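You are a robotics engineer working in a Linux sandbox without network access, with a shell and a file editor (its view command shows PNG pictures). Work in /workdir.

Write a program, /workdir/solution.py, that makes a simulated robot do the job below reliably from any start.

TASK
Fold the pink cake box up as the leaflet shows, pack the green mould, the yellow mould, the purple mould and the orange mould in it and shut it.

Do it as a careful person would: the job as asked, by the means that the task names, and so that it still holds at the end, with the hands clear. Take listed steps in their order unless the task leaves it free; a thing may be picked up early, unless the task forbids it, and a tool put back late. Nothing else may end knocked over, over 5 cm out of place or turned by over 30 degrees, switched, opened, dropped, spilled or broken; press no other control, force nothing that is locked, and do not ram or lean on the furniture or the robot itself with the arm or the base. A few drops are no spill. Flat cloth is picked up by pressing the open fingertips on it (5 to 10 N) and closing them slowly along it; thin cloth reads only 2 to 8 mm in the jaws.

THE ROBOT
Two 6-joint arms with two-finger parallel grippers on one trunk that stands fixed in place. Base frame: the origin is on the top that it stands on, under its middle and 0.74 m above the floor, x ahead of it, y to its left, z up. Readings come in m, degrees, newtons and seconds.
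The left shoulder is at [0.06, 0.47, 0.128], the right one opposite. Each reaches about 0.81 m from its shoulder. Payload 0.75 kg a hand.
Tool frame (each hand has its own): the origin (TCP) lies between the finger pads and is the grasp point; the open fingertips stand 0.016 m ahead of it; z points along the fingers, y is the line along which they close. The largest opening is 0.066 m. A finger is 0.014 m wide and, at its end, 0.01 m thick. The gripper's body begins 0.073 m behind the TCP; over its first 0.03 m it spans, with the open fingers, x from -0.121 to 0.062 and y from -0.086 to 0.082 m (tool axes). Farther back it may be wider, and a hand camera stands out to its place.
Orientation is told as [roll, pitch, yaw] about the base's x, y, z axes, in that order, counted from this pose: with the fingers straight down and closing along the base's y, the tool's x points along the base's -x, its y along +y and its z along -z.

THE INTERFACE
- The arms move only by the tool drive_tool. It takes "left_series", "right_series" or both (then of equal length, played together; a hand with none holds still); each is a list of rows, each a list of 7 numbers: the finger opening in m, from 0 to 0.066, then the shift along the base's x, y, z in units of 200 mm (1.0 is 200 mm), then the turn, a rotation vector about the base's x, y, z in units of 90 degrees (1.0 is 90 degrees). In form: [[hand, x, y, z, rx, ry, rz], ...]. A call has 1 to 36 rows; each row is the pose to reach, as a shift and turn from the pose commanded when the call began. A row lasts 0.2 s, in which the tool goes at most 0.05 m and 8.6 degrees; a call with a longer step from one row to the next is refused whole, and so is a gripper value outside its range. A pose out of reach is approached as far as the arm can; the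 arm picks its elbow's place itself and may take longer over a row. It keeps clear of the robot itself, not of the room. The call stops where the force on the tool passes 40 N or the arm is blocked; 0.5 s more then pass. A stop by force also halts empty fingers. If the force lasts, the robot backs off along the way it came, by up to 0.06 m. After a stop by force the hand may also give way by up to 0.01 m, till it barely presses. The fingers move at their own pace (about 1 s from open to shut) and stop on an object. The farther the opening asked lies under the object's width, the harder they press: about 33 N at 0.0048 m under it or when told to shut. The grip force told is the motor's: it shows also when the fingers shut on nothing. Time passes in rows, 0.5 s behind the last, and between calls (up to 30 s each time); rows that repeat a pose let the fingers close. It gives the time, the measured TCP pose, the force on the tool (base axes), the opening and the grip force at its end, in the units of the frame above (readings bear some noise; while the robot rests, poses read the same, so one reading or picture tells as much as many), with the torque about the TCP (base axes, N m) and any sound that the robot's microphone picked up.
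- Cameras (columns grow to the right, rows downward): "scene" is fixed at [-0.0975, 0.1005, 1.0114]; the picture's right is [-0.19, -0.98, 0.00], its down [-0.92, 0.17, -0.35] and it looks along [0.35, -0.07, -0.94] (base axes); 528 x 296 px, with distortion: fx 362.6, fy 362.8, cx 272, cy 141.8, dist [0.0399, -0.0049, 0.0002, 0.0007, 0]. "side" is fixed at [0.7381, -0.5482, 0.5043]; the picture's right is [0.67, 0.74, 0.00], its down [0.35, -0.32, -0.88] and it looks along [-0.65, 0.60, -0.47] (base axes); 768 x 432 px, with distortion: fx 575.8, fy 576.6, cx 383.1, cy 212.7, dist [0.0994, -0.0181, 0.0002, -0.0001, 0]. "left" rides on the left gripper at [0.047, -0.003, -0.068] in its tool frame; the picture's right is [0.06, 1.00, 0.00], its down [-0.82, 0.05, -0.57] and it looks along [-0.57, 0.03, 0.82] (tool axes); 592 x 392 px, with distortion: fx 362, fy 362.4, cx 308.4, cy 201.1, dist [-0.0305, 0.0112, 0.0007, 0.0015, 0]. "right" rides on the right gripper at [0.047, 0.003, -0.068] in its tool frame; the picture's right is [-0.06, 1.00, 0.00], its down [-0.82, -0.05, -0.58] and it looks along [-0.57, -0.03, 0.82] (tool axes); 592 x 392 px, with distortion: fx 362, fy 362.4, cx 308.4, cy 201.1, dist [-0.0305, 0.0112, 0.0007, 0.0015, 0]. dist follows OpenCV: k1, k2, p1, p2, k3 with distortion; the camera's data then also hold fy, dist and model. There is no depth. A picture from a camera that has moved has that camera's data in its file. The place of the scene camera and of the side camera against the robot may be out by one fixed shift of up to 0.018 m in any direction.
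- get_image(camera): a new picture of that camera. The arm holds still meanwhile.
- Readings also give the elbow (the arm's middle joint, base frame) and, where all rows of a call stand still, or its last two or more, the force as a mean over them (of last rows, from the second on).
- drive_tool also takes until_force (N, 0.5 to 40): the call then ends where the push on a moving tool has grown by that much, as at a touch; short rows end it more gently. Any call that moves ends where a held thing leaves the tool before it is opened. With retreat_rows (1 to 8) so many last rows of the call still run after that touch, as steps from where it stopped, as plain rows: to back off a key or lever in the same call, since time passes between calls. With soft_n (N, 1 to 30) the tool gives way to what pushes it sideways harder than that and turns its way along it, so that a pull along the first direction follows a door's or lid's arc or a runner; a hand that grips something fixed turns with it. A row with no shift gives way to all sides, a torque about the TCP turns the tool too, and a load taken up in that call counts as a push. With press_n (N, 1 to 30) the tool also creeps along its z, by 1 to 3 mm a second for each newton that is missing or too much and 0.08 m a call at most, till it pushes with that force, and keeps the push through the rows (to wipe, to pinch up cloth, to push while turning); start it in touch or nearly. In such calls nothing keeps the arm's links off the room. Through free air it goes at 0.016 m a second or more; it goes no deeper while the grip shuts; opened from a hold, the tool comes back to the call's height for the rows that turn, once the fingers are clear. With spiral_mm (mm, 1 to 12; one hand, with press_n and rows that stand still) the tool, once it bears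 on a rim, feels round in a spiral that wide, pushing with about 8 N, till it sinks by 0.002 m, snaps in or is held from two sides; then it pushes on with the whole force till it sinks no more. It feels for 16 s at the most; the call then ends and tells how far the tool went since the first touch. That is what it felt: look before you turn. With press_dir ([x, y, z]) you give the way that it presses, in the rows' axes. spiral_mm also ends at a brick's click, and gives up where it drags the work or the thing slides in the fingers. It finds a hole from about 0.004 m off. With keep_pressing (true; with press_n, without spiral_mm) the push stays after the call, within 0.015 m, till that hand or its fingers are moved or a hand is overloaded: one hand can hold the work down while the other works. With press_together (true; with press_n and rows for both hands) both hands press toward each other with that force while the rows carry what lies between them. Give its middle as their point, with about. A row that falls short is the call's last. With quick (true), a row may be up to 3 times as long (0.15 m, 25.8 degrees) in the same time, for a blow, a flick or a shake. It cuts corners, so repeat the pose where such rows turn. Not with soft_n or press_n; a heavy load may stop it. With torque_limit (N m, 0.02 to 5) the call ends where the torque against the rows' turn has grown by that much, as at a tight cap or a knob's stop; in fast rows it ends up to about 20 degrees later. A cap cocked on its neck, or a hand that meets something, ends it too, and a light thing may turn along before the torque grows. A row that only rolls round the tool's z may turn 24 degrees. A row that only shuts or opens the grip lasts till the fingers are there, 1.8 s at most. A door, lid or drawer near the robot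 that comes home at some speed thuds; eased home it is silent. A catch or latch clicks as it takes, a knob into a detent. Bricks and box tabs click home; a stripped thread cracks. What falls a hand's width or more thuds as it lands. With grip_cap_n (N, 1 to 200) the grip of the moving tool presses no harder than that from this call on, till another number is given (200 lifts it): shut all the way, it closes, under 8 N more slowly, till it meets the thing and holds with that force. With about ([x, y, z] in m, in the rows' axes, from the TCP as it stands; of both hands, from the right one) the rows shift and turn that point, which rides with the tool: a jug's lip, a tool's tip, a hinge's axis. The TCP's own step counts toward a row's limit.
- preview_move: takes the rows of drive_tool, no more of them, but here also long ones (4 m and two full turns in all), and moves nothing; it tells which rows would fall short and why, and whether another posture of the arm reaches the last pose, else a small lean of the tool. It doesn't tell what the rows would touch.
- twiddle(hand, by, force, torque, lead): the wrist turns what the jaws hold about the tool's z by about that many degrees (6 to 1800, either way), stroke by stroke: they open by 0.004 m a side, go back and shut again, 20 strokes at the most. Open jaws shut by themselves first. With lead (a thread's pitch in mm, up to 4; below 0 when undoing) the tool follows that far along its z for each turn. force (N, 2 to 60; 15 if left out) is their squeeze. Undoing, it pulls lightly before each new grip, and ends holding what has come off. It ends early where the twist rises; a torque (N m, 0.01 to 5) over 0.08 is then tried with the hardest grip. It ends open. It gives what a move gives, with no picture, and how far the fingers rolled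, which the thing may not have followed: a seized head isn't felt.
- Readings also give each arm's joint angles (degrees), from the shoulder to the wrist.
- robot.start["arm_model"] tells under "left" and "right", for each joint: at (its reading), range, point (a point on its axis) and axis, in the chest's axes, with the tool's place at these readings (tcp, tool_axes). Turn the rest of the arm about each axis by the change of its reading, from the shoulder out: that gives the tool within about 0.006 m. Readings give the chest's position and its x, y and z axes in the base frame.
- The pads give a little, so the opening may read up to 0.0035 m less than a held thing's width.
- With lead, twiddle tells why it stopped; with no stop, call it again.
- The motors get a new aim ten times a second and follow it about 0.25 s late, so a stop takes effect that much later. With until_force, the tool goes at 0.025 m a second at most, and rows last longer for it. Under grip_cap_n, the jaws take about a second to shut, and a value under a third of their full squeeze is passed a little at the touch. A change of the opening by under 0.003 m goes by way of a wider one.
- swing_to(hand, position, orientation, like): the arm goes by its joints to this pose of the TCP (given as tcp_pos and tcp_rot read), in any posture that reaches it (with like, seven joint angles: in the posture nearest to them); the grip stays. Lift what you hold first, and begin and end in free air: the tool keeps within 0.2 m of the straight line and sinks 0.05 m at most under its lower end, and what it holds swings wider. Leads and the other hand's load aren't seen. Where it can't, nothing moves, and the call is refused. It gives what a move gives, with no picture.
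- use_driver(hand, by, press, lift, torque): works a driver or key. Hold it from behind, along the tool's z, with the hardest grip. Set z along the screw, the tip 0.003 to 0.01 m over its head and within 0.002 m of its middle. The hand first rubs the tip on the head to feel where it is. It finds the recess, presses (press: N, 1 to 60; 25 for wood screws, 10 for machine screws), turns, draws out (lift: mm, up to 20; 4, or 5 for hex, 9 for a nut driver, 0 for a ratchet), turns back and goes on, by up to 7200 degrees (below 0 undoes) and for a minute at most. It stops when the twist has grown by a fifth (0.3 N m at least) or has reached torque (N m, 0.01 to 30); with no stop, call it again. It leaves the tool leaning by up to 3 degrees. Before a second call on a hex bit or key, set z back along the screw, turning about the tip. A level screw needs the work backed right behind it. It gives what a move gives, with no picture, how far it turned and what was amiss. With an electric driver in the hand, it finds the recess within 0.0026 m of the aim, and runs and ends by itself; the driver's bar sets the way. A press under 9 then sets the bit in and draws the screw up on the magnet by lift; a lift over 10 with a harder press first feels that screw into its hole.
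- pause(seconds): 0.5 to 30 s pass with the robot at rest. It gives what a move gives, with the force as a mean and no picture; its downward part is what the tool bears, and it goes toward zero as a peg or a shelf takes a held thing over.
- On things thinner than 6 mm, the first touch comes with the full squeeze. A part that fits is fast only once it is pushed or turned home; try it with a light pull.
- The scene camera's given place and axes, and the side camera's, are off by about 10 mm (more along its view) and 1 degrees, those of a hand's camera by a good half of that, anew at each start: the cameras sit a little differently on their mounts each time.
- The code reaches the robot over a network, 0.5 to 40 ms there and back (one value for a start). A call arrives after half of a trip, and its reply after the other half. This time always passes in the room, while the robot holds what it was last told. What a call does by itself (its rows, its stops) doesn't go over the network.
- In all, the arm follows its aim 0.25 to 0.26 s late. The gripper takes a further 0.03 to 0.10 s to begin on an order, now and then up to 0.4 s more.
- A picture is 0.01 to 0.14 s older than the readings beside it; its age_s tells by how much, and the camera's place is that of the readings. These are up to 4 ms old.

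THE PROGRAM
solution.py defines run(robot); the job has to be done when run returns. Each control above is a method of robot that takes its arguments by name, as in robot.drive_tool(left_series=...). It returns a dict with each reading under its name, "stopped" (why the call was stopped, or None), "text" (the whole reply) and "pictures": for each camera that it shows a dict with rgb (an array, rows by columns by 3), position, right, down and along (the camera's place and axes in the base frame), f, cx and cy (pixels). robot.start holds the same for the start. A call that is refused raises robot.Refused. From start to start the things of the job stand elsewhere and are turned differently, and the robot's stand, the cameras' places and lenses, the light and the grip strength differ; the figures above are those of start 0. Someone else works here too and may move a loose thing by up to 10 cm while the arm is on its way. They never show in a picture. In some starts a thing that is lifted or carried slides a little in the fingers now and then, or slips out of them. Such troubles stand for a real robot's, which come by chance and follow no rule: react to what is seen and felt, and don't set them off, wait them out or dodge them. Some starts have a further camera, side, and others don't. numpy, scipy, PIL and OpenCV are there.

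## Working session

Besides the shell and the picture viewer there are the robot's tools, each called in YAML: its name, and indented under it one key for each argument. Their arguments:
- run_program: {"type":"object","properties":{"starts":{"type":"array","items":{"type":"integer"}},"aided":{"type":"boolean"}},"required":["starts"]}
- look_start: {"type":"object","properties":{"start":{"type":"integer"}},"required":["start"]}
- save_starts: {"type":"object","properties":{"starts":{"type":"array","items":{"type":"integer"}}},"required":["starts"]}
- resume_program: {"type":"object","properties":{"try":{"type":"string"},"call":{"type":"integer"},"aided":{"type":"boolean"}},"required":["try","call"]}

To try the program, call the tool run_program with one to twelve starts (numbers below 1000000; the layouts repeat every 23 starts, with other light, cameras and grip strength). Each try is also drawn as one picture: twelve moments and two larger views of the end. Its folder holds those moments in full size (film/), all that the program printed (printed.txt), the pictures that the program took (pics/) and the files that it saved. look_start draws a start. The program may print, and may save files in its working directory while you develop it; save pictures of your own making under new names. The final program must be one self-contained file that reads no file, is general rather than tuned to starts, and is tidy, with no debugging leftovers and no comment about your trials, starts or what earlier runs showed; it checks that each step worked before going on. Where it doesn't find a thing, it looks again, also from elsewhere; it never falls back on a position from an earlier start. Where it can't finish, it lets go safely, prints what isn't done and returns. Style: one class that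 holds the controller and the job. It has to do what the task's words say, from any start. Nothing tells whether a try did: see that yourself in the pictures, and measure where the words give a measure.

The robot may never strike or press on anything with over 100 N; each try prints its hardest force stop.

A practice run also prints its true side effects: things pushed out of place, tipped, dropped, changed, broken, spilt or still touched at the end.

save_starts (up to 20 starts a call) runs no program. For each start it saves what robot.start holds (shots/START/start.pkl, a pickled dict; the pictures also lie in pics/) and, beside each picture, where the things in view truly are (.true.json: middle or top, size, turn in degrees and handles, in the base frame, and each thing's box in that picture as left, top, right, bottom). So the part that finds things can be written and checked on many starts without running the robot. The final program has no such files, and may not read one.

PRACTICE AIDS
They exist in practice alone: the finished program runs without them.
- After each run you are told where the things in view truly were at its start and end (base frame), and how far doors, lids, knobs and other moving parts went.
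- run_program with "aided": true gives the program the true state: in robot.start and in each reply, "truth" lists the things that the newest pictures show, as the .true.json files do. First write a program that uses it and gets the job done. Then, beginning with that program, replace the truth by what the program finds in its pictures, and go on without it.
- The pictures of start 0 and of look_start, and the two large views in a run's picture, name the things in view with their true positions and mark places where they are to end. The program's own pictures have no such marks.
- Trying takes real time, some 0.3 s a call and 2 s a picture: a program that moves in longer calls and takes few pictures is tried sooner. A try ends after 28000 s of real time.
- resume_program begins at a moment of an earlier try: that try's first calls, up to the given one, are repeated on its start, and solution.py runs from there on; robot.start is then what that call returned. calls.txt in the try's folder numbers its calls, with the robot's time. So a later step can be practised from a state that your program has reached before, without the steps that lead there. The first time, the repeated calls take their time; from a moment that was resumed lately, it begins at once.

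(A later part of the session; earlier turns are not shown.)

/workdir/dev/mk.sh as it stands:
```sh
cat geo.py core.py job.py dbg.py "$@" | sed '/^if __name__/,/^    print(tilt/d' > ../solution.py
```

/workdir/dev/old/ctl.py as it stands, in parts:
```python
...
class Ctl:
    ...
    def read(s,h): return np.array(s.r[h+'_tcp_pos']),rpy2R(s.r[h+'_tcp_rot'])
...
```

```bash
cd /workdir/src; wc -l *.py; cat mk.sh; cat a_head.py
```

```text
   241 a_head.py
   349 b_arm.py
   345 c_see.py
   756 d_job.py
   139 dbg.py
    71 dry.py
  1830 dsol.py
   101 e1.py
   299 e10.py
    25 e2.py
   282 e3.py
    23 e4.py
   112 e5.py
    65 e5b.py
     4 e6.py
    42 e7.py
   113 e8.py
    32 e9.py
     7 ed.py
    17 off.py
  1691 sol.py
    19 t1.py
     9 t10.py
    17 t11.py
    32 t12.py
    11 t13.py
    17 t14.py
    11 t15.py
    14 t16.py
    19 t17.py
    17 t18.py
    16 t19.py
    13 t2.py
    17 t20.py
    15 t21.py
    17 t22.py
    25 t23.py
     6 t24.py
    14 t25.py
    13 t26.py
    19 t27.py
    25 t28.py
    11 t29.py
    13 t3.py
     4 t30.py
    26 t4.py
     7 t5.py
    10 t6.py
     5 t7.py
    10 t8.py
     6 t9.py
  6982 total
cd /workdir/src; cat a_head.py b_arm.py c_see.py d_job.py > sol.py
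if [ "$1" = final ]; then cp sol.py ../solution.py; else cat sol.py dbg.py > dsol.py; cp dsol.py ../solution.py; printf '\n\n%b\n' "${1:-def run(robot): go(robot)}" >> ../solution.py; fi
"""Fold a cake box from its flat blank, pack four moulds in it and shut it.

Lengths are in mm, angles in degrees and forces in N. The box frame has its origin under the middle
of the base, x toward the front wall and z up; '+' and '-' name the sides toward +y and -y.
"""
import re
from collections import Counter, defaultdict, namedtuple
from functools import partial
from itertools import pairwise, product, starmap
from types import SimpleNamespace

import cv2
import numpy as np
from scipy.ndimage import map_coordinates
from scipy.spatial.transform import Rotation

X, Y, Z = np.eye(3)
LEFT, RIGHT = 'left', 'right'
SIDE = {LEFT: 1, RIGHT: -1}
HAND = {1: LEFT, -1: RIGHT}
OTHER = {LEFT: RIGHT, RIGHT: LEFT}
SIGN = {1: '+', -1: '-'}
DOWN = np.diag([-1., 1., -1.])
TIP = 16                    # from the TCP to the fingertips
OPEN = 66
JOINTS = [0, 1, 3, 4, 5, 6]
STIFFNESS = np.radians([110, 265, 227, 40, 40, 15])         # N m per degree
FRICTION = np.array([.28, .35, .35, .2, .22, .3])           # degrees by which a joint trails
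# The moulds' colours: hue, its tolerance and the least saturation.
COLOURS = {'green': (133, 24, .3), 'yellow': (50, 13, .5), 'purple': (272, 24, .3), 'orange': (22, 13, .5)}
POSE = ('x', 'y', 'yaw')
# The stages of shutting: the angles of lid and tuck flap, how far from their crease the fingers lie on
# the flap and on the lid, and the downward force. The flap stays bent in until it has passed the front
# wall, but never so far that it loses the spring by which it holds the lid down.
SHUTTING = ((11, 97, 27, 24, 5), (22, 114, 29, 31, 5), (32, 127, 33, 35, 5), (44, 126, 40, 42, 4),
            (56, 129, 43, 43, 4), (66, 121, 33, 40, 3), (73, 110, 23, 38, 3), (79, 100, 12, 38, 3))

# A way point of the fingertips: place, tool axes, opening and the force to exert.
Way = namedtuple('Way', 'tip axes gap push', defaults=(0, np.zeros(3)))
Panel = namedtuple('Panel', 'parent hinge out outline')
# A step of the job: its aim, the panels that it turns, how to tell that it is done, and how to do it.
Step = namedtuple('Step', 'aim panels done do')


def sin(a):
    return np.sin(np.radians(a))


def cos(a):
    return np.cos(np.radians(a))


def norm(v):
    return np.linalg.norm(v, axis=-1)


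def unit(v):
    return v / (norm(v)[..., None] + 1e-12)


def spin(vector):
    return cv2.Rodrigues(np.radians(vector, dtype=float))[0]


def turn(axis, angle):
    return spin(np.multiply(axis, angle))


def between(a, b):
    """The rotation vector that takes the axes a to the axes b."""
    return np.degrees(Rotation.from_matrix(b @ a.T).as_rotvec())


def frame(z, y):
    z = unit(np.asarray(z, float))
    y = unit(y - z * np.dot(y, z))
    return np.c_[np.cross(y, z), y, z]


def tilt(azimuth, lean, roll=0):
    """Tool axes with the fingers down and the hand leaning toward an azimuth."""
    return turn(Z, azimuth + 180) @ turn(Y, -lean) @ DOWN @ turn(Z, roll)


def span(start, end, step):
    return np.linspace(start, end, 2 + int(abs(end - start) / step))[1:]


def line(a, b, count):
    return np.linspace(np.asarray(a, float), b, count)


def moved(way, shift):
    return Way(way.tip + shift, way.axes, way.gap)


def backed(way, distance):
    return moved(way, -distance * way.axes[:, 2])


def pressing(way, force):
    return way._replace(push=-force * Z)


def swung(way, pivot, axis, angle):
    """Way points that carry a grip round an axis."""
    turns = [turn(axis, a) for a in span(0, angle, 10)]
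    return [Way(pivot + t @ (way.tip - pivot), t @ way.axes) for t in turns]


def radial(r, angle):
    """Out, up and pitch of jaws that lie along a wall at this angle, r from its crease."""
    return r * cos(angle), 1.5 + r * sin(angle), angle - 90


def rectangle(x0, x1, y0, y1):
    return [(x0, y0), (x1, y0), (x1, y1), (x0, y1)]


def blank():
    """The panels of the flat blank, parents first. All are convex and 3 mm thick."""
    tuck = [(-215, 93), (-247, 93), (-256, 90.5), (-262.5, 84), (-265, 75)]
    ear = np.array([(57.7, 105), (108.3, 105), (107, 130), (93, 154), (61.5, 154), (57.7, 150.5)])
    wing = [(-113, 97), (-113.7, 104), (-117, 112), (-123, 119.5), (-136, 130), (-157, 143),
            (-191, 143), (-209, 97)]
    inner = [(-51.5, 171.1), (51.5, 171.1), (49, 226.5), (-49, 226.5)]
    rows = [('base', None, 0 * X, X, rectangle(-54.1, 54.1, -108.2, 108.2)),
            ('front', 'base', 54.1 * X, X, rectangle(54.1, 110.5, -105, 105)),
            ('back', 'base', -54.1 * X, -X, rectangle(-110.5, -54.1, -105, 105)),
            ('lid', 'back', -110.5 * X, -X, rectangle(-215, -110.5, -97, 97)),
            ('tuck', 'lid', -215 * X, -X, tuck + [(x, -y) for x, y in tuck[::-1]])]
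    for k, s in SIGN.items():
        rows += [(name + s, parent, k * y * Y, k * Y, np.multiply(outline, (1, k)))
                 for name, parent, y, outline in (
                     ('front ear', 'front', 105, ear),
                     ('back ear', 'back', 105, ear * (-1, 1)),
                     ('wing', 'lid', 97, wing),
                     ('outer', 'base', 108.2, rectangle(-55.6, 55.6, 108.2, 164.3)),
                     ('top', 'outer' + s, 164.3, rectangle(-51.5, 51.5, 164.3, 171.1)),
                     ('inner', 'top' + s, 171.1, inner))]
    return {name: Panel(parent, hinge + 1.5 * Z, out, np.c_[outline, np.zeros(len(outline))])
            for name, parent, hinge, out, outline in rows}


def slab(name):
    """A panel's bounding planes (normals, offsets, which are pink) and points along its edges."""
    corners = PANELS[name].outline
    creases = [p for n, p in PANELS.items() if p.parent and name in (n, p.parent)]
    planes, marks = [(Z, 3, True), (-Z, 0, True)], []
    for a, b in zip(corners, np.roll(corners, -1, 0)):
        out = unit(np.cross(b - a, Z))
        out *= np.sign(out @ (a - corners.mean(0)))
        folds = any(abs(((a + b) / 2 - p.hinge) @ p.out) < .5 for p in creases)
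        planes.append((out, out @ a + folds, folds))
        for u, z in product(np.arange(2.5, norm(b - a) - 2, 5), (0, 3)):
            p = a + u * unit(b - a) + folds * out + z * Z
            notch, tab = p[0] > 100 and abs(p[1]) < 12, abs(p[1]) > 220 and 16 < abs(p[0]) < 41
            if not (notch or tab):
                marks.append((p, p + unit(b - a)))
    normals, offsets, pink = map(np.array, zip(*planes))
    return SimpleNamespace(normals=normals, offsets=offsets, pink=pink,
                           marks=np.reshape(marks, (-1, 2, 3)))


def side_wall(k):
    return [name + SIGN[k] for name in ('outer', 'top', 'inner')]


def hand_blocks(gap):
    """Blocks that enclose the gripper, about its fingertips: six of the body, then the fingers."""
    blocks = [(-36, 36, -45, 45, -122, -89), (-22, 22, -86, 86, -122, -89),
              (36, 62, -13, 13, -102, -74), (-121, -70, -23, 23, -150, -92),
              (-70, -20, -15, 15, -160, -135), (-30, 30, -33, 33, -245, -122)]
    for near, far, x, y in ((0, 14, 8, 10), (14, 28, 13, 10.5), (28, 44, 19, 15), (44, 62, 26, 21),
                            (62, 89, 30, 25)):
        blocks += [(-x, x, gap / 2, gap / 2 + y, -far, -near),
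                   (-x, x, -gap / 2 - y, -gap / 2, -far, -near)]
    return np.reshape(blocks, (-1, 3, 2)).astype(float)


def hand_surface():
    """Points on the shut gripper, each with the number of its block."""
    return np.array([(*p, i) for i, block in enumerate(hand_blocks(0))
                     for p in product(*[np.linspace(a, b, 2 + int((b - a) / 18)) for a, b in block])
                     if (np.array(p)[:, None] == block).any()])


def hand_points(tip, axes, gap, skip=0):
    """Points on the gripper, without the first `skip` blocks of each finger."""
    block = SURFACE[:, 3]
    points = SURFACE[:, :3] + np.outer((block >= 6) * (.5 - block % 2), gap * Y)
    return tip + points[(block < 6) | (block >= 6 + 2 * skip)] @ axes.T


def to_hand(points, tip, axes, gap):
    local, blocks = ((points - tip) @ axes)[:, None], hand_blocks(gap)
    beyond = np.maximum(blocks[..., 0] - local, local - blocks[..., 1])
    return (norm(np.maximum(beyond, 0)) + np.minimum(beyond.max(2), 0)).min()


def to_segment(points, a, b):
    share = np.clip((points - a) @ (b - a) / ((b - a) @ (b - a)), 0, 1)
    return norm(points - a - np.outer(share, b - a)).min()


def to_disc(points, foot, radius, height):
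    beyond = np.c_[norm(points[:, :2] - foot[:2]) - radius, points[:, 2] - height]
    return norm(beyond.clip(0)).min()


def to_panel(points, name, axes, origin):
    beyond = (points - origin) @ (axes @ SLABS[name].normals.T) - SLABS[name].offsets
    return np.hypot(beyond[:, :2].max(1).clip(0), beyond[:, 2:].max(1).clip(0)).min()


def meets_pink(eye, rays, placed):
    """For each ray from the eye, whether the first card that it meets is a pink face."""
    depth, pink = np.full(len(rays), np.inf), np.zeros(len(rays), bool)
    for name, (axes, origin) in placed.items():
        normals = SLABS[name].normals @ axes.T
        slope = rays @ normals.T + 1e-12
        reach = (SLABS[name].offsets - normals @ (eye - origin)) / slope
        entries = np.where(slope < 0, reach, 0)
        entry = entries.max(1)
        hit = (entry < np.where(slope > 0, reach, np.inf).min(1)) & (entry < depth) & (entry > 0)
        depth[hit], pink[hit] = entry[hit], SLABS[name].pink[entries[hit].argmax(1)]
    return pink


PANELS = blank()
FOLDS = list(PANELS)[1:]
SLABS = {name: slab(name) for name in PANELS}
MARKS = np.concatenate([s.marks for s in SLABS.values()])
OWNERS = np.concatenate([np.full(len(s.marks), i) for i, s in enumerate(SLABS.values())])
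SURFACE = hand_surface()
SHUT_FINGERS = np.array([(x * np.interp(d, [10, 28, 44, 62], [7, 13, 19, 26]),
                          y * np.interp(d, [26, 44, 62], [10, 15, 21]), -d)
                         for d, x, y in product(range(0, 63, 2), (-1, 0, 1), (-1, 0, 1)) if x or y])
POLE = np.array([[0, 0, 0], [0, 0, 50], [-30, 0, 500]], float)
```

```bash
cd /workdir/src; sed -n 430,756p d_job.py
```

```text
        up = [moved(held, 0), *swung(held, self.on_box(0, -k * rest, 0), self.turned(X), k * angle)]
        self.move(holder, *up)
        self.check_grip(holder, 1, 'the front wall')
        self.move(hand, ways[1])
        self.move(holder, *up[-2::-1], held._replace(push=1.5 * held.push))
        self.move(hand, *ways[2:-3], speed=60)
        self.move(hand, *ways[-3:], speed=120)
        self.move(holder, held)
        self.est.update(zip(names, (45, 31, 3)))
        self.look()

    def roll_side(self, k):
        """Stand the outer wall up, roll the inner wall over the ears and press its tabs home."""
        hand, names = HAND[k], side_wall(k)
        self.steady(OTHER[hand], 50, -50 if k > 0 else 0)
        for _ in range(2):
            if self.est['back'] < 85:
                self.straighten_back(k)
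        outside = 62 + max(40, self.on_flap(*[self.est[name] for name in names], 55)[0])

        def plan(x, lean):
            at = partial(self.across(x, 108.2 * k, 90 * k, k), lean=lean * k)

            def inside(heading, top, pitch, spare=0, press=0):
                r, z = self.on_flap(90, top, heading - 90 - top, np.interp(heading, (220, 255), (46, 43)))
                width = 1.5 + spare - r
                gap = max(width / cos(pitch), width * cos(pitch) + (58 - z) * sin(pitch))
                return at(r, z, pitch, min(64, gap), -1, press=press)

            approach = (outside, 85), (outside, 52), (outside - 30, 39), (4, 36)
            roll = ((165, 65, -32, 3), (190, 90, -16, 3, 1), (205, 100, -5, 3, 2), (220, 100, 3, 2, 2),
                    (235, 100, 6, 0, 2), (245, 85, 10), (255, 72, 11), (270, 70, 11))
            return [*[at(r, z, -45, 64, 1) for r, z in approach], *starmap(inside, roll)]

        ways = self.choose(hand, plan, ((4, 12), (6, 16), (8, 20)), touch=names, margin=10, room=8, skip=3)
        self.clicks = 0
        self.travel(hand, ways[0])
        self.move(hand, *ways[1:5], speed=60)
        self.move(hand, *ways[5:9], speed=40)
        self.wait(8)
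        self.move(hand, *ways[9:11], speed=30)
        self.move(hand, ways[11]._replace(gap=0), rest=3)
        eased = pressing(ways[11]._replace(gap=self.opening(hand) - 3), 10)
        self.move(hand, eased, rest=1)
        for more in (0, 3.1, 6.2):
            self.move(hand, *[eased._replace(gap=eased.gap + more + x) for x in span(0, 3.1, .4)])
        self.withdraw(hand, 65, 40)
        self.est.update(zip(names, (90, 80, 100)))
        self.look()
        if self.side_stands(k):
            on_top = [(4, 104.8 * k, 60.5, k * a, 12, 180 - k * a) for a in (0, 45, 90)]
            self.press_down(hand, on_top, 14, 20, touch=names)
            self.wait(.6)
            self.lift(hand, 30)
            self.look()
            if self.clicks and self.side_stands(k):
                self.latched.add(k)

    def side_stands(self, k):
        return self.est['outer' + SIGN[k]] > 80 and sum(self.est[name] for name in side_wall(k)) > 250

    # ---- Moulds

    def locate(self, colour):
        """Fix a mould's place from two close views; without it, search from higher up."""
        for distance in (190, 300, 400):
            self.note_moulds(self.photograph('scene'))
            if self.is_packed(colour):
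                return self.moulds[colour]
            guess = self.moulds.get(colour, np.mean(self.board or [(170, 220, 0)], 0)) + 19 * Z
            sights = []
            for azimuths in ((-90, -60, -120, -30, 150), (30, 0, 60, 90)):
                def plan(more, azimuth, roll):
                    return [self.viewpoint(LEFT, guess, azimuth, 22, distance + more, roll)]

                choices = product((0, 100), azimuths, (180, 135, 225, 90, 270))
                view = self.view_from(LEFT, *self.choose(LEFT, plan, choices, margin=15, room=35))
                sights.append(self.sight(view, colour))
                self.note_moulds(view)
            if all(sights):
                planes = [(np.eye(3) - np.outer(ray, ray), eye) for eye, ray in sights]
                point = np.linalg.solve(sum(p for p, _ in planes), sum(p @ eye for p, eye in planes))
                if max(norm(p @ (point - eye)) for p, eye in planes) < 4 and 8 < point[2] < 45:
                    self.moulds[colour] = np.r_[point[:2], np.clip(point[2] - 18.2, 0, 12)]
                    return self.moulds[colour]
        raise RuntimeError(f'the {colour} mould was not found')

    def is_packed(self, colour):
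        x, y, _ = self.in_box(self.moulds.get(colour, 999 * X))
        return abs(x) < 45 and abs(y) < 95

    def pack(self, colour):
        """Pinch a mould by its rim and stand it in its place in the row."""
        self.stand(RIGHT, 50, 20)
        foot = self.locate(colour)
        if self.is_packed(colour):
            return
        goal = max((self.on_box(-14, y, 4.5) for y in (-66, -22, 22, 66)),
                   key=lambda place: min(30, *[norm(place - other) for other in self.moulds.values()]))

        def rim(centre, azimuth, sway):
            heading = turn(Z, azimuth)
            return Way(centre + heading @ (17.5, 0, 7 + 6 * sin(sway)),
                       heading @ turn(X, -sway) @ tilt(0, 21, 90))

        def put(sway):
            way = rim(goal, self.est['yaw'], sway)
            descent = (20, 0, 80), (8, 0, 36), (3, 0, 15), (0, 0, 0)
            return [moved(way, self.turned(shift)) for shift in descent]

        sway = max((0, 10, 20, 28),
                   key=lambda sway: min(1, self.rate(LEFT, put(sway), 14, 1, touch=('base', *COLOURS))))

        def get(azimuth):
            way = rim(foot, azimuth, sway)._replace(gap=18)
            return [moved(way, turn(Z, azimuth) @ (8, 0, 45)), way]

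        azimuths = product((0, -30, 30, -60, 60, -90, 90))
        above, astride = self.choose(LEFT, get, azimuths, touch=[colour], skip=3)
        down = put(sway)
        self.travel(LEFT, above, rest=2)
        sight = self.sight(self.photograph(LEFT), colour)
        if not sight or norm(np.cross(foot + 18 * Z - sight[0], sight[1])) > 7:
            raise RuntimeError(f'the {colour} mould is no longer where it was')
        self.move(LEFT, astride, speed=60)
        self.move(LEFT, astride._replace(gap=0))
        self.check_grip(LEFT, 1.5, f'the {colour} mould')
        del self.moulds[colour]
        ring = [foot + (22 * cos(a), 22 * sin(a), z) for a in range(0, 360, 45) for z in (0, 21)]
        self.load[LEFT] = (ring - astride.tip) @ astride.axes
        self.lift(LEFT, 80)
        self.check_grip(LEFT, 1.5, f'the {colour} mould')
        self.travel(LEFT, down[0])
        self.check_grip(LEFT, 1.5, f'the {colour} mould')
        self.move(LEFT, *down[1:], speed=60)
        self.load[LEFT] = np.zeros((0, 3))
        self.move(LEFT, down[-1]._replace(gap=9))
        self.move(LEFT, *[way._replace(gap=9) for way in down[-2::-1]])
        self.look(LEFT, lean=25)

    # ---- Lid

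    def fold_tuck(self, top=120):
        """Pinch the tuck flap from the side and overbend it."""
        self.offer_lid(1)
        first, rest = self.est['tuck'], .62 * top
        inward = [first, *span(first, top, 12)]

        def plan(slant, side):
            def pinch(angle, gap=0):
                point, axes = self.on_panel('tuck', -251, 78, 1.5, {'tuck': angle})
                return Way(point, axes @ frame((sin(slant), -cos(slant), 0), side * Z), gap)

            return [backed(pinch(first, 44), 40), pinch(first, 44), *map(pinch, inward),
                    *map(pinch, span(top, rest, 15)), pinch(rest, 26), backed(pinch(rest, 26), 45)]

        ways = self.choose(LEFT, plan, product((20, 30, 10), (1, -1)), touch=['tuck'])
        self.travel(LEFT, ways[0])
        self.move(LEFT, ways[1])
        self.move(LEFT, ways[2])
        self.check_grip(LEFT, 1, 'the tuck flap')
        self.move(LEFT, *ways[3:len(inward) + 2])
        self.wait(10)
        self.move(LEFT, *ways[len(inward) + 2:])
        self.est['tuck'] = 70
        self.look(flaps=['tuck'])

    def fold_wing(self, k, top=158):
        """Sweep a wing in with one finger, then squeeze it against the lid."""
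        hand, name, squeezed = HAND[k], 'wing' + SIGN[k], 46 * sin(top) + 3
        self.offer_lid(k)

        def plan(slant, side):
            def at(ahead, out, gap=44):
                point, axes = self.on_panel('lid', -167, k * (97 + out), 1.5 + ahead - gap / 2)
                return Way(point, axes @ frame((cos(slant), -k * sin(slant), 0), side * k * Z), gap)

            sweep = (-26, 75), (-26, 37), (-12, 37), (5, 35), (18, 26), (26, 14), (31, 2), (32, -11)
            return [*starmap(at, sweep), at(32, -40, 40), at(squeezed - 1.5, -40, squeezed),
                    at(56, -40, 64), at(56, 30, 64)]

        ways = self.choose(hand, plan, product((75, 70, 62), (1, -1)), touch=(name, 'lid'), room=8)
        self.travel(hand, ways[0])
        self.move(hand, *ways[1:9], speed=60)
        self.move(hand, ways[9])
        self.wait(10)
        self.move(hand, *ways[10:])
        self.est[name] = 93
        self.look(flaps=[name])

    def back_up(self):
        """Stand the right fingers behind the back wall, so that the box cannot slide backward."""
        def plan(azimuth, lean):
            way = self.tangent('back', -72, 10, self.turned(tilt(azimuth, lean, 180)), {})
            return [backed(moved(way, self.turned(-8 * X)), 35), way]

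        ways = self.choose(RIGHT, plan, ((-135, 35), (-135, 25), (-120, 15)), touch=('back', 'lid'))
        self.travel(RIGHT, ways[0])
        self.move(RIGHT, ways[1], speed=50)

    def shut(self):
        """With the fingers astride the tuck flap's crease, steer the flap in and press the lid down."""
        upright = self.est['lid'] < 25
        if upright:
            self.stand(LEFT, 'side', *self.by_edge([45], [30], [20]))
        else:
            self.back_up()
        start, tuck = self.est['lid'] + self.est['back'] - 91.4, self.est['tuck']
        if upright:
            stages = [(start, tuck, 24, 16, 0), (start, tuck + 10, 24, 18, 3)]
        else:
            stages = [(start, tuck + 6, 35, 36, 0), (start, 128, 38, 40, 0)]
        stages += [stage for stage in SHUTTING if stage[0] > start]

        def plan(y, side):
            def astride(lid, tuck, on_tuck, on_lid, press):
                angles = dict(back=91.4, lid=lid, tuck=tuck)
                a, b = (self.on_panel(name, x, y, 0, angles)[0]
                        for name, x in (('tuck', -215 - on_tuck), ('lid', on_lid - 215)))
                return Way((a + b) / 2, frame(np.cross(self.turned(Y), a - b), side * (a - b)), norm(a - b),
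                           -press * Z)

            def on_top(lid, press):
                point = self.on_panel('lid', -178, y, 0, dict(back=91.4, lid=lid))[0]
                return Way(point + self.turned(33 * X), self.turned(frame(-Z, side * X)), OPEN, -press * Z)

            ways = [on_top(start, 0)] if start > 68 else [*starmap(astride, stages), on_top(83, 5)]
            return [moved(backed(ways[0], 15), 25 * Z), *ways, on_top(89, 6)]

        ways = self.choose(LEFT, plan, product((30, 50), (1, -1)), touch=('lid', 'tuck'))
        self.travel(LEFT, ways[0])
        try:
            self.move(LEFT, *ways[1:], speed=45)
            self.wait(12)
        finally:
            opened = moved(self.aim(LEFT), 0)._replace(gap=OPEN)
            self.move(LEFT, opened, backed(opened, 90), speed=30)
            self.trail[LEFT] = []
        if not upright:
            self.withdraw(RIGHT, 50, 0)
        self.est.update(back=90, lid=90, tuck=90)
        self.look(LEFT, RIGHT, lean=68)

    # ---- The job

    def steps(self):
        """The steps of the job, in the order of the leaflet."""
        est = self.est

        def folded(name, angle, unless='', beyond=np.inf):
            """A fold counts as done above an angle, and once the panel that hides it is folded."""
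            return [name], lambda: est[name] > angle or est.get(unless, 0) > beyond

        def packed(colour):
            return self.is_packed(colour) or est['tuck'] > 40

        yield 'the blank found', [], lambda: bool(self.seen), self.get_bearings
        yield 'the front wall folded', *folded('front', 70, 'back', 55), self.fold_front
        yield 'the back wall folded', *folded('back', 55), self.fold_back
        for k, wall in product((-1, 1), ('back', 'front')):
            name = f'{wall} ear{SIGN[k]}'
            yield (f'the {name} folded', *folded(name, 65, 'outer' + SIGN[k], 25),
                   partial(self.fold_ear, wall, k))
        for k in (1, -1):
            yield (f'the side flap{SIGN[k]} raised', *folded('outer' + SIGN[k], 25),
                   partial(self.raise_side, k))
        for k in (-1, 1):
            yield (f'the side wall{SIGN[k]} locked', side_wall(k), partial(self.latched.__contains__, k),
                   partial(self.roll_side, k))
        for colour in COLOURS:
            yield f'the {colour} mould packed', [], partial(packed, colour), partial(self.pack, colour)
        yield 'the tuck flap folded', *folded('tuck', 55, 'lid', 25), self.fold_tuck
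        for k in (1, -1):
            name = 'wing' + SIGN[k]
            yield f'the {name} folded', *folded(name, 86, 'lid', 25), partial(self.fold_wing, k)
        yield 'the lid shut', ['lid', 'tuck'], lambda: est['back'] + est['lid'] > 175, self.shut

    def attempt(self, what, action, *arguments):
        """Do something, and tell whether it went without trouble."""
        try:
            action(*arguments)
            return True
        except (RuntimeError, ValueError, self.robot.Refused) as trouble:
            print(f'Trouble with {what}: {trouble}')
            return False

    def leave(self, hand):
        """Free the fingers of whatever they hold or are near."""
        way = self.aim(hand)
        self.load[hand] = np.zeros((0, 3))
        if self.clearance(hand, self.joints[hand], way.gap) < 15 or 1 < self.opening(hand) < 14:
            self.move(hand, backed(way._replace(gap=max(16, way.gap)), 3))
            self.withdraw(hand, 45, max(24, way.gap))

    def release(self):
        """Draw the working hand back the way it came, then the other, and park them open."""
        hands = sorted(SIDE, key=lambda h: (h == self.holder, h != self.active))
        self.holder = None
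        for hand in hands:
            self.attempt('drawing back', self.retrace, hand)
            any(self.attempt('letting go', self.leave, hand) for _ in range(3))
        for hand in hands:
            any(self.attempt('parking', self.park, hand) for _ in range(3))

    def take(self, step):
        """Do a step. After trouble, let go and find out how things stand."""
        if not self.attempt(f'getting {step.aim}', step.do):
            self.release()
            if self.seen:
                self.disturbed = dict.fromkeys(step.panels, 25)
                flaps = [name for name in step.panels if 'ear' in name or 'wing' in name]
                self.look(LEFT, RIGHT, flaps=flaps)

    def work(self):
        """Take the first step that is not done, until none is left or one has failed four times."""
        steps, tries = [Step(*step) for step in self.steps()], Counter()
        while left := [step for step in steps if not step.done()]:
            tries[left[0].aim] += 1
            if tries[left[0].aim] > 4 or not self.attempt('going on', self.take, left[0]):
                break
        self.release()
        undone = ', '.join(step.aim for step in left)
        print(f'Not done: {undone}.' if undone else 'The box is packed and shut.')


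def run(robot):
    Packer(robot).work()
```

```bash
cd /workdir; for n in 2 9 50 53 56 59 61 62 63 67; do echo "== $n"; grep -a "SHUT" runs/077_start$n/log.txt | cut -c1-330; done
```

```text
== 2
  SHUT -0/70 x267t0 e-1,-0 | 0/83 x267t0 e-1,-2 | 9/108 x268t0 e-3,-3 | 16/118 x270t0 e-2,-0 | 29/128 x272t0 e4,1 | 41/131 x271t0 e1,1 | 57/132 x269t0 e1,-1 | 68/110 x263t0 e1,-2 | 74/101 x263t0 e1,1 | 78/98 x263t0 e0,2 | 85/94 x263t0 e-3,-2 | 91/88 x263t0 e-3,-2
== 9
  SHUT -0/69 x268t0 e-0,-1 | -0/78 x268t0 e-0,-1 | 12/96 x268t0 e-1,-0 | 22/110 x268t0 e1,1 | 35/116 x266t0 e5,1 | 49/111 x263t0 e5,1 | 63/109 x259t0 e5,-2 | 71/102 x259t0 e2,-3 | 74/101 x260t0 e-1,0 | 79/98 x260t0 e-0,0 | 84/95 x262t0 e-4,-2 | 91/88 x262t0 e-4,-3
== 50
  SHUT 0/69 x269t0 e-1,-0 | 1/76 x269t0 e-1,-0 | 11/102 x269t0 e-2,-2 | 20/131 x276t0 e-0,-1 | 30/128 x276t0 e4,2 | 40/127 x275t0 e3,3 | 57/129 x274t0 e5,-1 | 66/126 x273t0 e1,0 | 72/101 x270t0 e3,1 | 78/99 x270t0 e2,2 | 84/94 x270t0 e-3,-2 | 91/88 x270t0 e-3,-2
== 53
  SHUT 0/69 x267t0 e-1,-1 | 0/78 x267t0 e-1,-1 | 10/103 x267t0 e-1,-2 | 14/124 x272t0 e-3,-2 | 28/128 x273t0 e3,2 | 42/124 x271t0 e5,2 | 58/125 x267t0 e4,-1 | 67/120 x267t0 e1,-2 | 70/106 x267t0 e0,1 | 76/100 x268t0 e1,3 | 84/95 x269t0 e-4,-2 | 91/88 x269t0 e-4,-3
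== 56
  SHUT -0/69 x270t0 e-1,-0 | 0/80 x270t0 e-0,-1 | 10/103 x270t0 e-3,-2 | 17/118 x273t0 e-3,0 | 25/137 x279t0 e-0,1 | 35/132 x279t0 e0,1 | 30/130 x304t0 e1,-2 | 23/134 x319t3 e0,0 | 20/132 x325t0 e-1,2 | 9/131 x330t0 e-3,4 | 10/97 x332t0 e-4,7 | 10/97 x332t0 e-5,13
  SHUT 14/70 x274t0 e-1,-0 | 15/82 x274t0 e0,-2 | 24/116 x273t0 e1,-3 | 36/123 x274t0 e4,-1 | 48/122 x273t0 e4,-1 | 60/124 x273t0 e3,-2 | 71/106 x266t0 e1,-1 | 75/100 x267t0 e1,0 | 80/97 x267t0 e0,1 | 86/93 x268t0 e-4,-3 | 91/88 x269t0 e-3,-2
== 59
  SHUT -0/67 x267t0 e-1,-0 | 0/78 x267t0 e-1,-1 | 10/103 x267t0 e-1,-1 | 12/128 x275t0 e-4,-1 | 21/137 x279t0 e-1,1 | 24/139 x286t0 e-3,3 | 31/128 x292t0 e-3,2 | 28/131 x303t0 e-5,6 | 21/130 x313t0 e-6,9 | 11/132 x326t1 e-3,5 | 10/91 x324t0 e-7,8 | 9/92 x324t0 e-8,15
  SHUT 12/78 x274t0 e-1,0 | 14/88 x273t0 e0,-1 | 23/114 x273t0 e0,-2 | 33/128 x275t0 e2,0 | 44/122 x275t0 e2,1 | 59/128 x274t0 e2,-1 | 70/104 x264t0 e1,1 | 76/100 x265t0 e-1,0 | 81/97 x265t0 e-1,1 | 86/93 x265t0 e-4,-3 | 91/88 x265t0 e-4,-1
== 61
  SHUT -0/69 x275t0 e-2,-1 | 0/77 x275t0 e-2,-1 | 11/98 x275t0 e-0,-1 | 17/116 x277t0 e-3,1 | 31/122 x277t0 e3,3 | 44/117 x273t0 e3,2 | 59/120 x271t0 e3,-0 | 69/112 x271t0 e1,-3 | 72/101 x271t0 e-1,1 | 78/99 x272t0 e-0,1 | 84/94 x272t0 e-4,-3 | 91/88 x273t0 e-3,-3
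== 62
  SHUT -0/64 x266t0 e-0,-1 | 0/74 x266t0 e-1,-2 | 11/100 x266t0 e-1,-2 | 21/111 x266t0 e-0,1 | 34/117 x266t0 e5,2 | 48/112 x261t0 e4,0 | 62/112 x260t0 e5,-2 | 71/102 x259t0 e3,-3 | 74/101 x260t0 e-1,1 | 80/98 x260t0 e-0,0 | 85/94 x264t0 e-4,-3 | 91/88 x264t0 e-4,-3
== 63
  SHUT -0/70 x265t0 e-1,0 | 0/81 x265t0 e-0,-1 | 11/102 x265t0 e-1,-2 | 20/114 x265t0 e-1,1 | 33/121 x265t0 e4,2 | 47/118 x261t0 e3,2 | 63/112 x255t0 e4,-2 | 71/102 x253t0 e1,-3 | 74/101 x255t0 e-1,1 | 79/98 x255t0 e-1,1 | 85/94 x255t0 e-4,-3 | 91/88 x256t0 e-4,-3
== 67
  SHUT -0/70 x260t0 e-2,-0 | 1/79 x260t0 e-1,-1 | 11/101 x260t0 e-3,-1 | 21/113 x261t0 e-0,1 | 32/123 x261t0 e2,2 | 45/123 x260t0 e2,1 | 58/118 x256t0 e3,-1 | 71/102 x252t0 e2,-3 | 73/101 x253t0 e-1,1 | 79/98 x254t0 e0,0 | 84/94 x254t0 e-3,-2 | 91/88 x254t0 e-3,-3
```

```bash
cd /workdir/src; sh mk.sh final; grep -n "truth\|open(\|pickle\|SPOIL\|VERBOSE" ../solution.py; python3 -c "import ast;ast.parse(open('../solution.py').read())"; wc ../solution.py; cp ../solution.py /workdir/tmp/final_078.py
```

```text
 1691 10190 82901 ../solution.py
```

run_program:
  starts: [93,95,97,98,100,103,104,106,110,111,112,114]
  aided: false

```text
start 93: the program ran to its end; ended at 1024 s after 395 calls; force stops 0; side effects: none; picture: runs/078_start93/film.png
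truly, at the start (base frame, m): pink cake box middle [0.217, -0.036, 0.002], turned 126.0 degrees; mould middle [0.157, 0.227, 0.02], turned 42.0 degrees; pink cake box inside top [0.214, -0.039, 0.003], turned 126.0 degrees; mould middle [0.22, 0.282, 0.02], turned 49.0 degrees; mould middle [0.101, 0.289, 0.02], turned 56.0 degrees; mould middle [0.164, 0.345, 0.02], turned 63.0 degrees; small white board middle [0.161, 0.286, 0.005], turned 42.0 degrees; pink cake box left inner wall middle [0.333, -0.197, 0.002], turned to 0.0 degrees (shut 90.0, open 0.0); pink cake box left wall top middle [0.315, -0.172, 0.002], turned to 0.0 degrees (shut 90.0, open 0.0); pink cake box left back ear middle [0.227, -0.188, 0.002], turned to 0.0 degrees (shut 90.0, open 0.0); pink cake box right front ear middle [0.207, 0.115, 0.002], turned to -0.0 degrees (shut 90.0, open 0.0); pink cake box left outer wall middle [0.297, -0.147, 0.002], turned to -0.0 degrees (shut 90.0, open 0.0); pink cake box left lid wing middle [0.153, -0.227, 0.002], turned to 0.0 degrees (shut 90.0, open 0.0); pink cake box right inner wall middle [0.101, 0.125, 0.002], turned to 0.0 degrees (shut 90.0, open 0.0); pink cake box left front ear middle [0.358, -0.093, 0.002], turned to -0.0 degrees (shut 90.0, open 0.0); pink cake box right wall top middle [0.119, 0.1, 0.002], turned to 0.0 degrees (shut 90.0, open 0.0)
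truly, at the end (base frame, m): pink cake box middle [0.267, 0.025, 0.002], turned 90.0 degrees; mould middle [0.25, -0.039, 0.013], turned 68.0 degrees; pink cake box inside top [0.263, 0.025, 0.003], turned 90.0 degrees; mould middle [0.25, 0.006, 0.013], turned 54.0 degrees; mould middle [0.256, 0.049, 0.013], turned 85.0 degrees; mould middle [0.254, 0.095, 0.013], turned 64.0 degrees; small white board middle [0.16, 0.286, 0.005], turned 42.0 degrees; pink cake box right wall top middle [0.268, 0.131, 0.058], turned to 83.0 degrees (shut 90.0, open 0.0); pink cake box right front ear middle [0.299, 0.13, 0.029], turned to 89.5 degrees (shut 90.0, open 0.0); pink cake box right outer wall middle [0.268, 0.134, 0.03], turned to 89.5 degrees (shut 90.0, open 0.0); pink cake box right inner wall middle [0.267, 0.127, 0.031], turned to 96.2 degrees (shut 90.0, open 0.0); pink cake box right lid wing middle [0.267, 0.122, 0.035], turned to 90.3 degrees (shut 90.0, open 0.0); pink cake box right back ear middle [0.238, 0.131, 0.028], turned to 89.5 degrees (shut 90.0, open 0.0); pink cake box left wall top middle [0.267, -0.08, 0.058], turned to 87.5 degrees (shut 90.0, open 0.0); pink cake box left front ear middle [0.298, -0.08, 0.029], turned to 89.5 degrees (shut 90.0, open 0.0); pink cake box left outer wall middle [0.267, -0.083, 0.03], turned to 89.5 degrees (shut 90.0, open 0.0)
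truly, parts that move: pink cake box left inner wall turns from 90 (shut) to 0 (open) degrees: 0 at the start, 0 to 109.7 on the way, 91.8 at the end; pink cake box left wall top turns from 90 (shut) to 0 (open) degrees: 0 at the start, 0 to 98.9 on the way, 87.5 at the end; pink cake box left back ear turns from 90 (shut) to 0 (open) degrees: 0 at the start, -40.1 to 145.6 on the way, 89.5 at the end; pink cake box right front ear turns from 90 (shut) to 0 (open) degrees: -0 at the start, -26.8 to 155.1 on the way, 89.5 at the end; pink cake box left outer wall turns from 90 (shut) to 0 (open) degrees: -0 at the start, -0 to 90.6 on the way, 89.5 at the end; pink cake box left lid wing turns from 90 (shut) to 0 (open) degrees: 0 at the start, 0 to 157.1 on the way, 93.2 at the end; pink cake box right inner wall turns from 90 (shut) to 0 (open) degrees: 0 at the start, 0 to 111.9 on the way, 96.2 at the end; pink cake box left front ear turns from 90 (shut) to 0 (open) degrees: -0 at the start, -26.8 to 156.8 on the way, 89.5 at the end
The box is packed and shut.

start 95: the program ran to its end; ended at 1042 s after 395 calls; force stops 0; side effects: none; picture: runs/078_start95/film.png
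truly, at the start (base frame, m): pink cake box middle [0.189, -0.058, 0.002], turned 99.0 degrees; mould middle [0.146, 0.341, 0.021], turned -140.0 degrees; pink cake box inside top [0.185, -0.058, 0.003], turned 99.0 degrees; mould middle [0.082, 0.287, 0.021], turned -133.0 degrees; mould middle [0.2, 0.277, 0.021], turned -126.0 degrees; mould middle [0.136, 0.223, 0.021], turned -119.0 degrees; pink cake box left inner wall middle [0.218, -0.254, 0.002], turned to -0.0 degrees (shut 90.0, open 0.0); pink cake box left wall top middle [0.214, -0.224, 0.002], turned to -0.0 degrees (shut 90.0, open 0.0); pink cake box left front ear middle [0.288, -0.173, 0.002], turned to -0.0 degrees (shut 90.0, open 0.0); pink cake box left outer wall middle [0.209, -0.193, 0.002], turned to -0.0 degrees (shut 90.0, open 0.0); small white board middle [0.141, 0.282, 0.005], turned -140.0 degrees; pink cake box left back ear middle [0.128, -0.197, 0.002], turned to 0.0 degrees (shut 90.0, open 0.0)
truly, at the end (base frame, m): pink cake box middle [0.262, 0.023, 0.002], turned 90.0 degrees; mould middle [0.246, -0.04, 0.013], turned -117.0 degrees; pink cake box inside top [0.258, 0.023, 0.003], turned 90.0 degrees; mould middle [0.243, 0.004, 0.013], turned -105.0 degrees; mould middle [0.247, 0.047, 0.013], turned -127.0 degrees; mould middle [0.248, 0.091, 0.013], turned -112.0 degrees; small white board middle [0.141, 0.282, 0.005], turned -139.0 degrees; pink cake box right wall top middle [0.262, 0.128, 0.058], turned to 81.5 degrees (shut 90.0, open 0.0); pink cake box right front ear middle [0.293, 0.128, 0.029], turned to 89.5 degrees (shut 90.0, open 0.0); pink cake box right outer wall middle [0.262, 0.132, 0.03], turned to 89.6 degrees (shut 90.0, open 0.0); pink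 cake box right inner wall middle [0.262, 0.124, 0.031], turned to 97.7 degrees (shut 90.0, open 0.0); pink cake box right lid wing middle [0.262, 0.12, 0.035], turned to 90.5 degrees (shut 90.0, open 0.0); pink cake box right back ear middle [0.232, 0.128, 0.028], turned to 89.5 degrees (shut 90.0, open 0.0); pink cake box left wall top middle [0.263, -0.082, 0.058], turned to 86.3 degrees (shut 90.0, open 0.0); pink cake box left front ear middle [0.294, -0.082, 0.029], turned to 89.5 degrees (shut 90.0, open 0.0); pink cake box left outer wall middle [0.263, -0.086, 0.03], turned to 89.5 degrees (shut 90.0, open 0.0)
truly, parts that move: pink cake box left inner wall turns from 90 (shut) to 0 (open) degrees: -0 at the start, -0 to 112.2 on the way, 93.3 at the end; pink cake box left wall top turns from 90 (shut) to 0 (open) degrees: -0 at the start, -0 to 98.7 on the way, 86.3 at the end; pink cake box left front ear turns from 90 (shut) to 0 (open) degrees: -0 at the start, -27.3 to 157.8 on the way, 89.5 at the end; pink cake box left outer wall turns from 90 (shut) to 0 (open) degrees: -0 at the start, -0.1 to 90.6 on the way, 89.5 at the end; pink cake box left back ear turns from 90 (shut) to 0 (open) degrees: 0 at the start, -37.2 to 144 on the way, 89.5 at the end; pink cake box left lid wing turns from 90 (shut) to 0 (open) degrees: 0 at the start, 0 to 159.3 on the way, 91.9 at the end; pink cake box front wall turns from 90 (shut) to 0 (open) degrees: -0 at the start, -0 to 147.7 on the way, 88.3 at the end; pink cake box back wall turns from 90 (shut) to 0 (open) degrees: 0 at the start, -0.3 to 154.8 on the way, 91.4 at the end
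The box is packed and shut.

start 97: the program ran to its end; ended at 1016 s after 395 calls; force stops 0; side effects: none; picture: runs/078_start97/film.png
truly, at the start (base frame, m): pink cake box middle [0.211, -0.067, 0.002], turned 57.0 degrees; mould middle [0.189, 0.268, 0.02], turned -8.0 degrees; pink cake box inside top [0.208, -0.065, 0.003], turned 57.0 degrees; mould middle [0.272, 0.255, 0.02], turned -1.0 degrees; mould middle [0.202, 0.351, 0.02], turned 5.0 degrees; mould middle [0.285, 0.338, 0.02], turned 12.0 degrees; small white board middle [0.237, 0.303, 0.005], turned -8.0 degrees; pink cake box left front ear middle [0.208, -0.219, 0.002], turned to -0.0 degrees (shut 90.0, open 0.0); pink cake box right inner wall middle [0.32, 0.099, 0.002], turned to 0.0 degrees (shut 90.0, open 0.0); pink cake box right wall top middle [0.303, 0.073, 0.002], turned to 0.0 degrees (shut 90.0, open 0.0); pink cake box front wall middle [0.279, -0.112, 0.002], turned to -0.0 degrees (shut 90.0, open 0.0); pink cake box right back ear middle [0.214, 0.084, 0.002], turned to 0.0 degrees (shut 90.0, open 0.0); pink cake box left inner wall middle [0.102, -0.233, 0.002], turned to 0.0 degrees (shut 90.0, open 0.0); pink cake box left wall top middle [0.119, -0.208, 0.002], turned to 0.0 degrees (shut 90.0, open 0.0); pink cake box right lid wing middle [0.139, 0.121, 0.002], turned to 0.0 degrees (shut 90.0, open 0.0); pink cake box left outer wall middle [0.136, -0.181, 0.002], turned to -0.0 degrees (shut 90.0, open 0.0)
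truly, at the end (base frame, m): pink cake box middle [0.275, 0.02, 0.002], turned 91.0 degrees; mould middle [0.259, -0.044, 0.013], turned -17.0 degrees; pink cake box inside top [0.271, 0.02, 0.003], turned 91.0 degrees; mould middle [0.261, -0.001, 0.013], turned -2.0 degrees; mould middle [0.261, 0.043, 0.013], turned 66.0 degrees; mould middle [0.262, 0.088, 0.013], turned 11.0 degrees; small white board middle [0.237, 0.303, 0.005], turned -8.0 degrees; pink cake box right wall top middle [0.274, 0.126, 0.058], turned to 86.1 degrees (shut 90.0, open 0.0); pink cake box right front ear middle [0.305, 0.126, 0.029], turned to 89.5 degrees (shut 90.0, open 0.0); pink cake box right outer wall middle [0.274, 0.129, 0.03], turned to 89.5 degrees (shut 90.0, open 0.0); pink cake box right inner wall middle [0.274, 0.122, 0.031], turned to 93.2 degrees (shut 90.0, open 0.0); pink cake box right lid wing middle [0.273, 0.117, 0.035], turned to 91.4 degrees (shut 90.0, open 0.0); pink cake box right back ear middle [0.244, 0.125, 0.028], turned to 89.5 degrees (shut 90.0, open 0.0); pink cake box left wall top middle [0.277, -0.085, 0.058], turned to 85.4 degrees (shut 90.0, open 0.0); pink cake box left outer wall middle [0.277, -0.088, 0.03], turned to 89.5 degrees (shut 90.0, open 0.0); pink cake box left front ear middle [0.308, -0.084, 0.029], turned to 89.5 degrees (shut 90.0, open 0.0)
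truly, parts that move: pink cake box left front ear turns from 90 (shut) to 0 (open) degrees: -0 at the start, -24.9 to 157.8 on the way, 89.5 at the end; pink cake box right inner wall turns from 90 (shut) to 0 (open) degrees: 0 at the start, 0 to 111.3 on the way, 93.2 at the end; pink cake box right wall top turns from 90 (shut) to 0 (open) degrees: 0 at the start, 0 to 98.7 on the way, 86.1 at the end; pink cake box front wall turns from 90 (shut) to 0 (open) degrees: -0 at the start, -0 to 146.9 on the way, 88.7 at the end; pink cake box right back ear turns from 90 (shut) to 0 (open) degrees: 0 at the start, -55 to 143.7 on the way, 89.5 at the end; pink cake box left inner wall turns from 90 (shut) to 0 (open) degrees: 0 at the start, 0 to 110.7 on the way, 93.9 at the end; pink cake box left wall top turns from 90 (shut) to 0 (open) degrees: 0 at the start, 0 to 98.8 on the way, 85.4 at the end; pink cake box right lid wing turns from 90 (shut) to 0 (open) degrees: 0 at the start, 0 to 154.6 on the way, 91.4 at the end
The box is packed and shut.

start 98: the program ran to its end; ended at 996 s after 392 calls; force stops 0; side effects: none; picture: runs/078_start98/film.png
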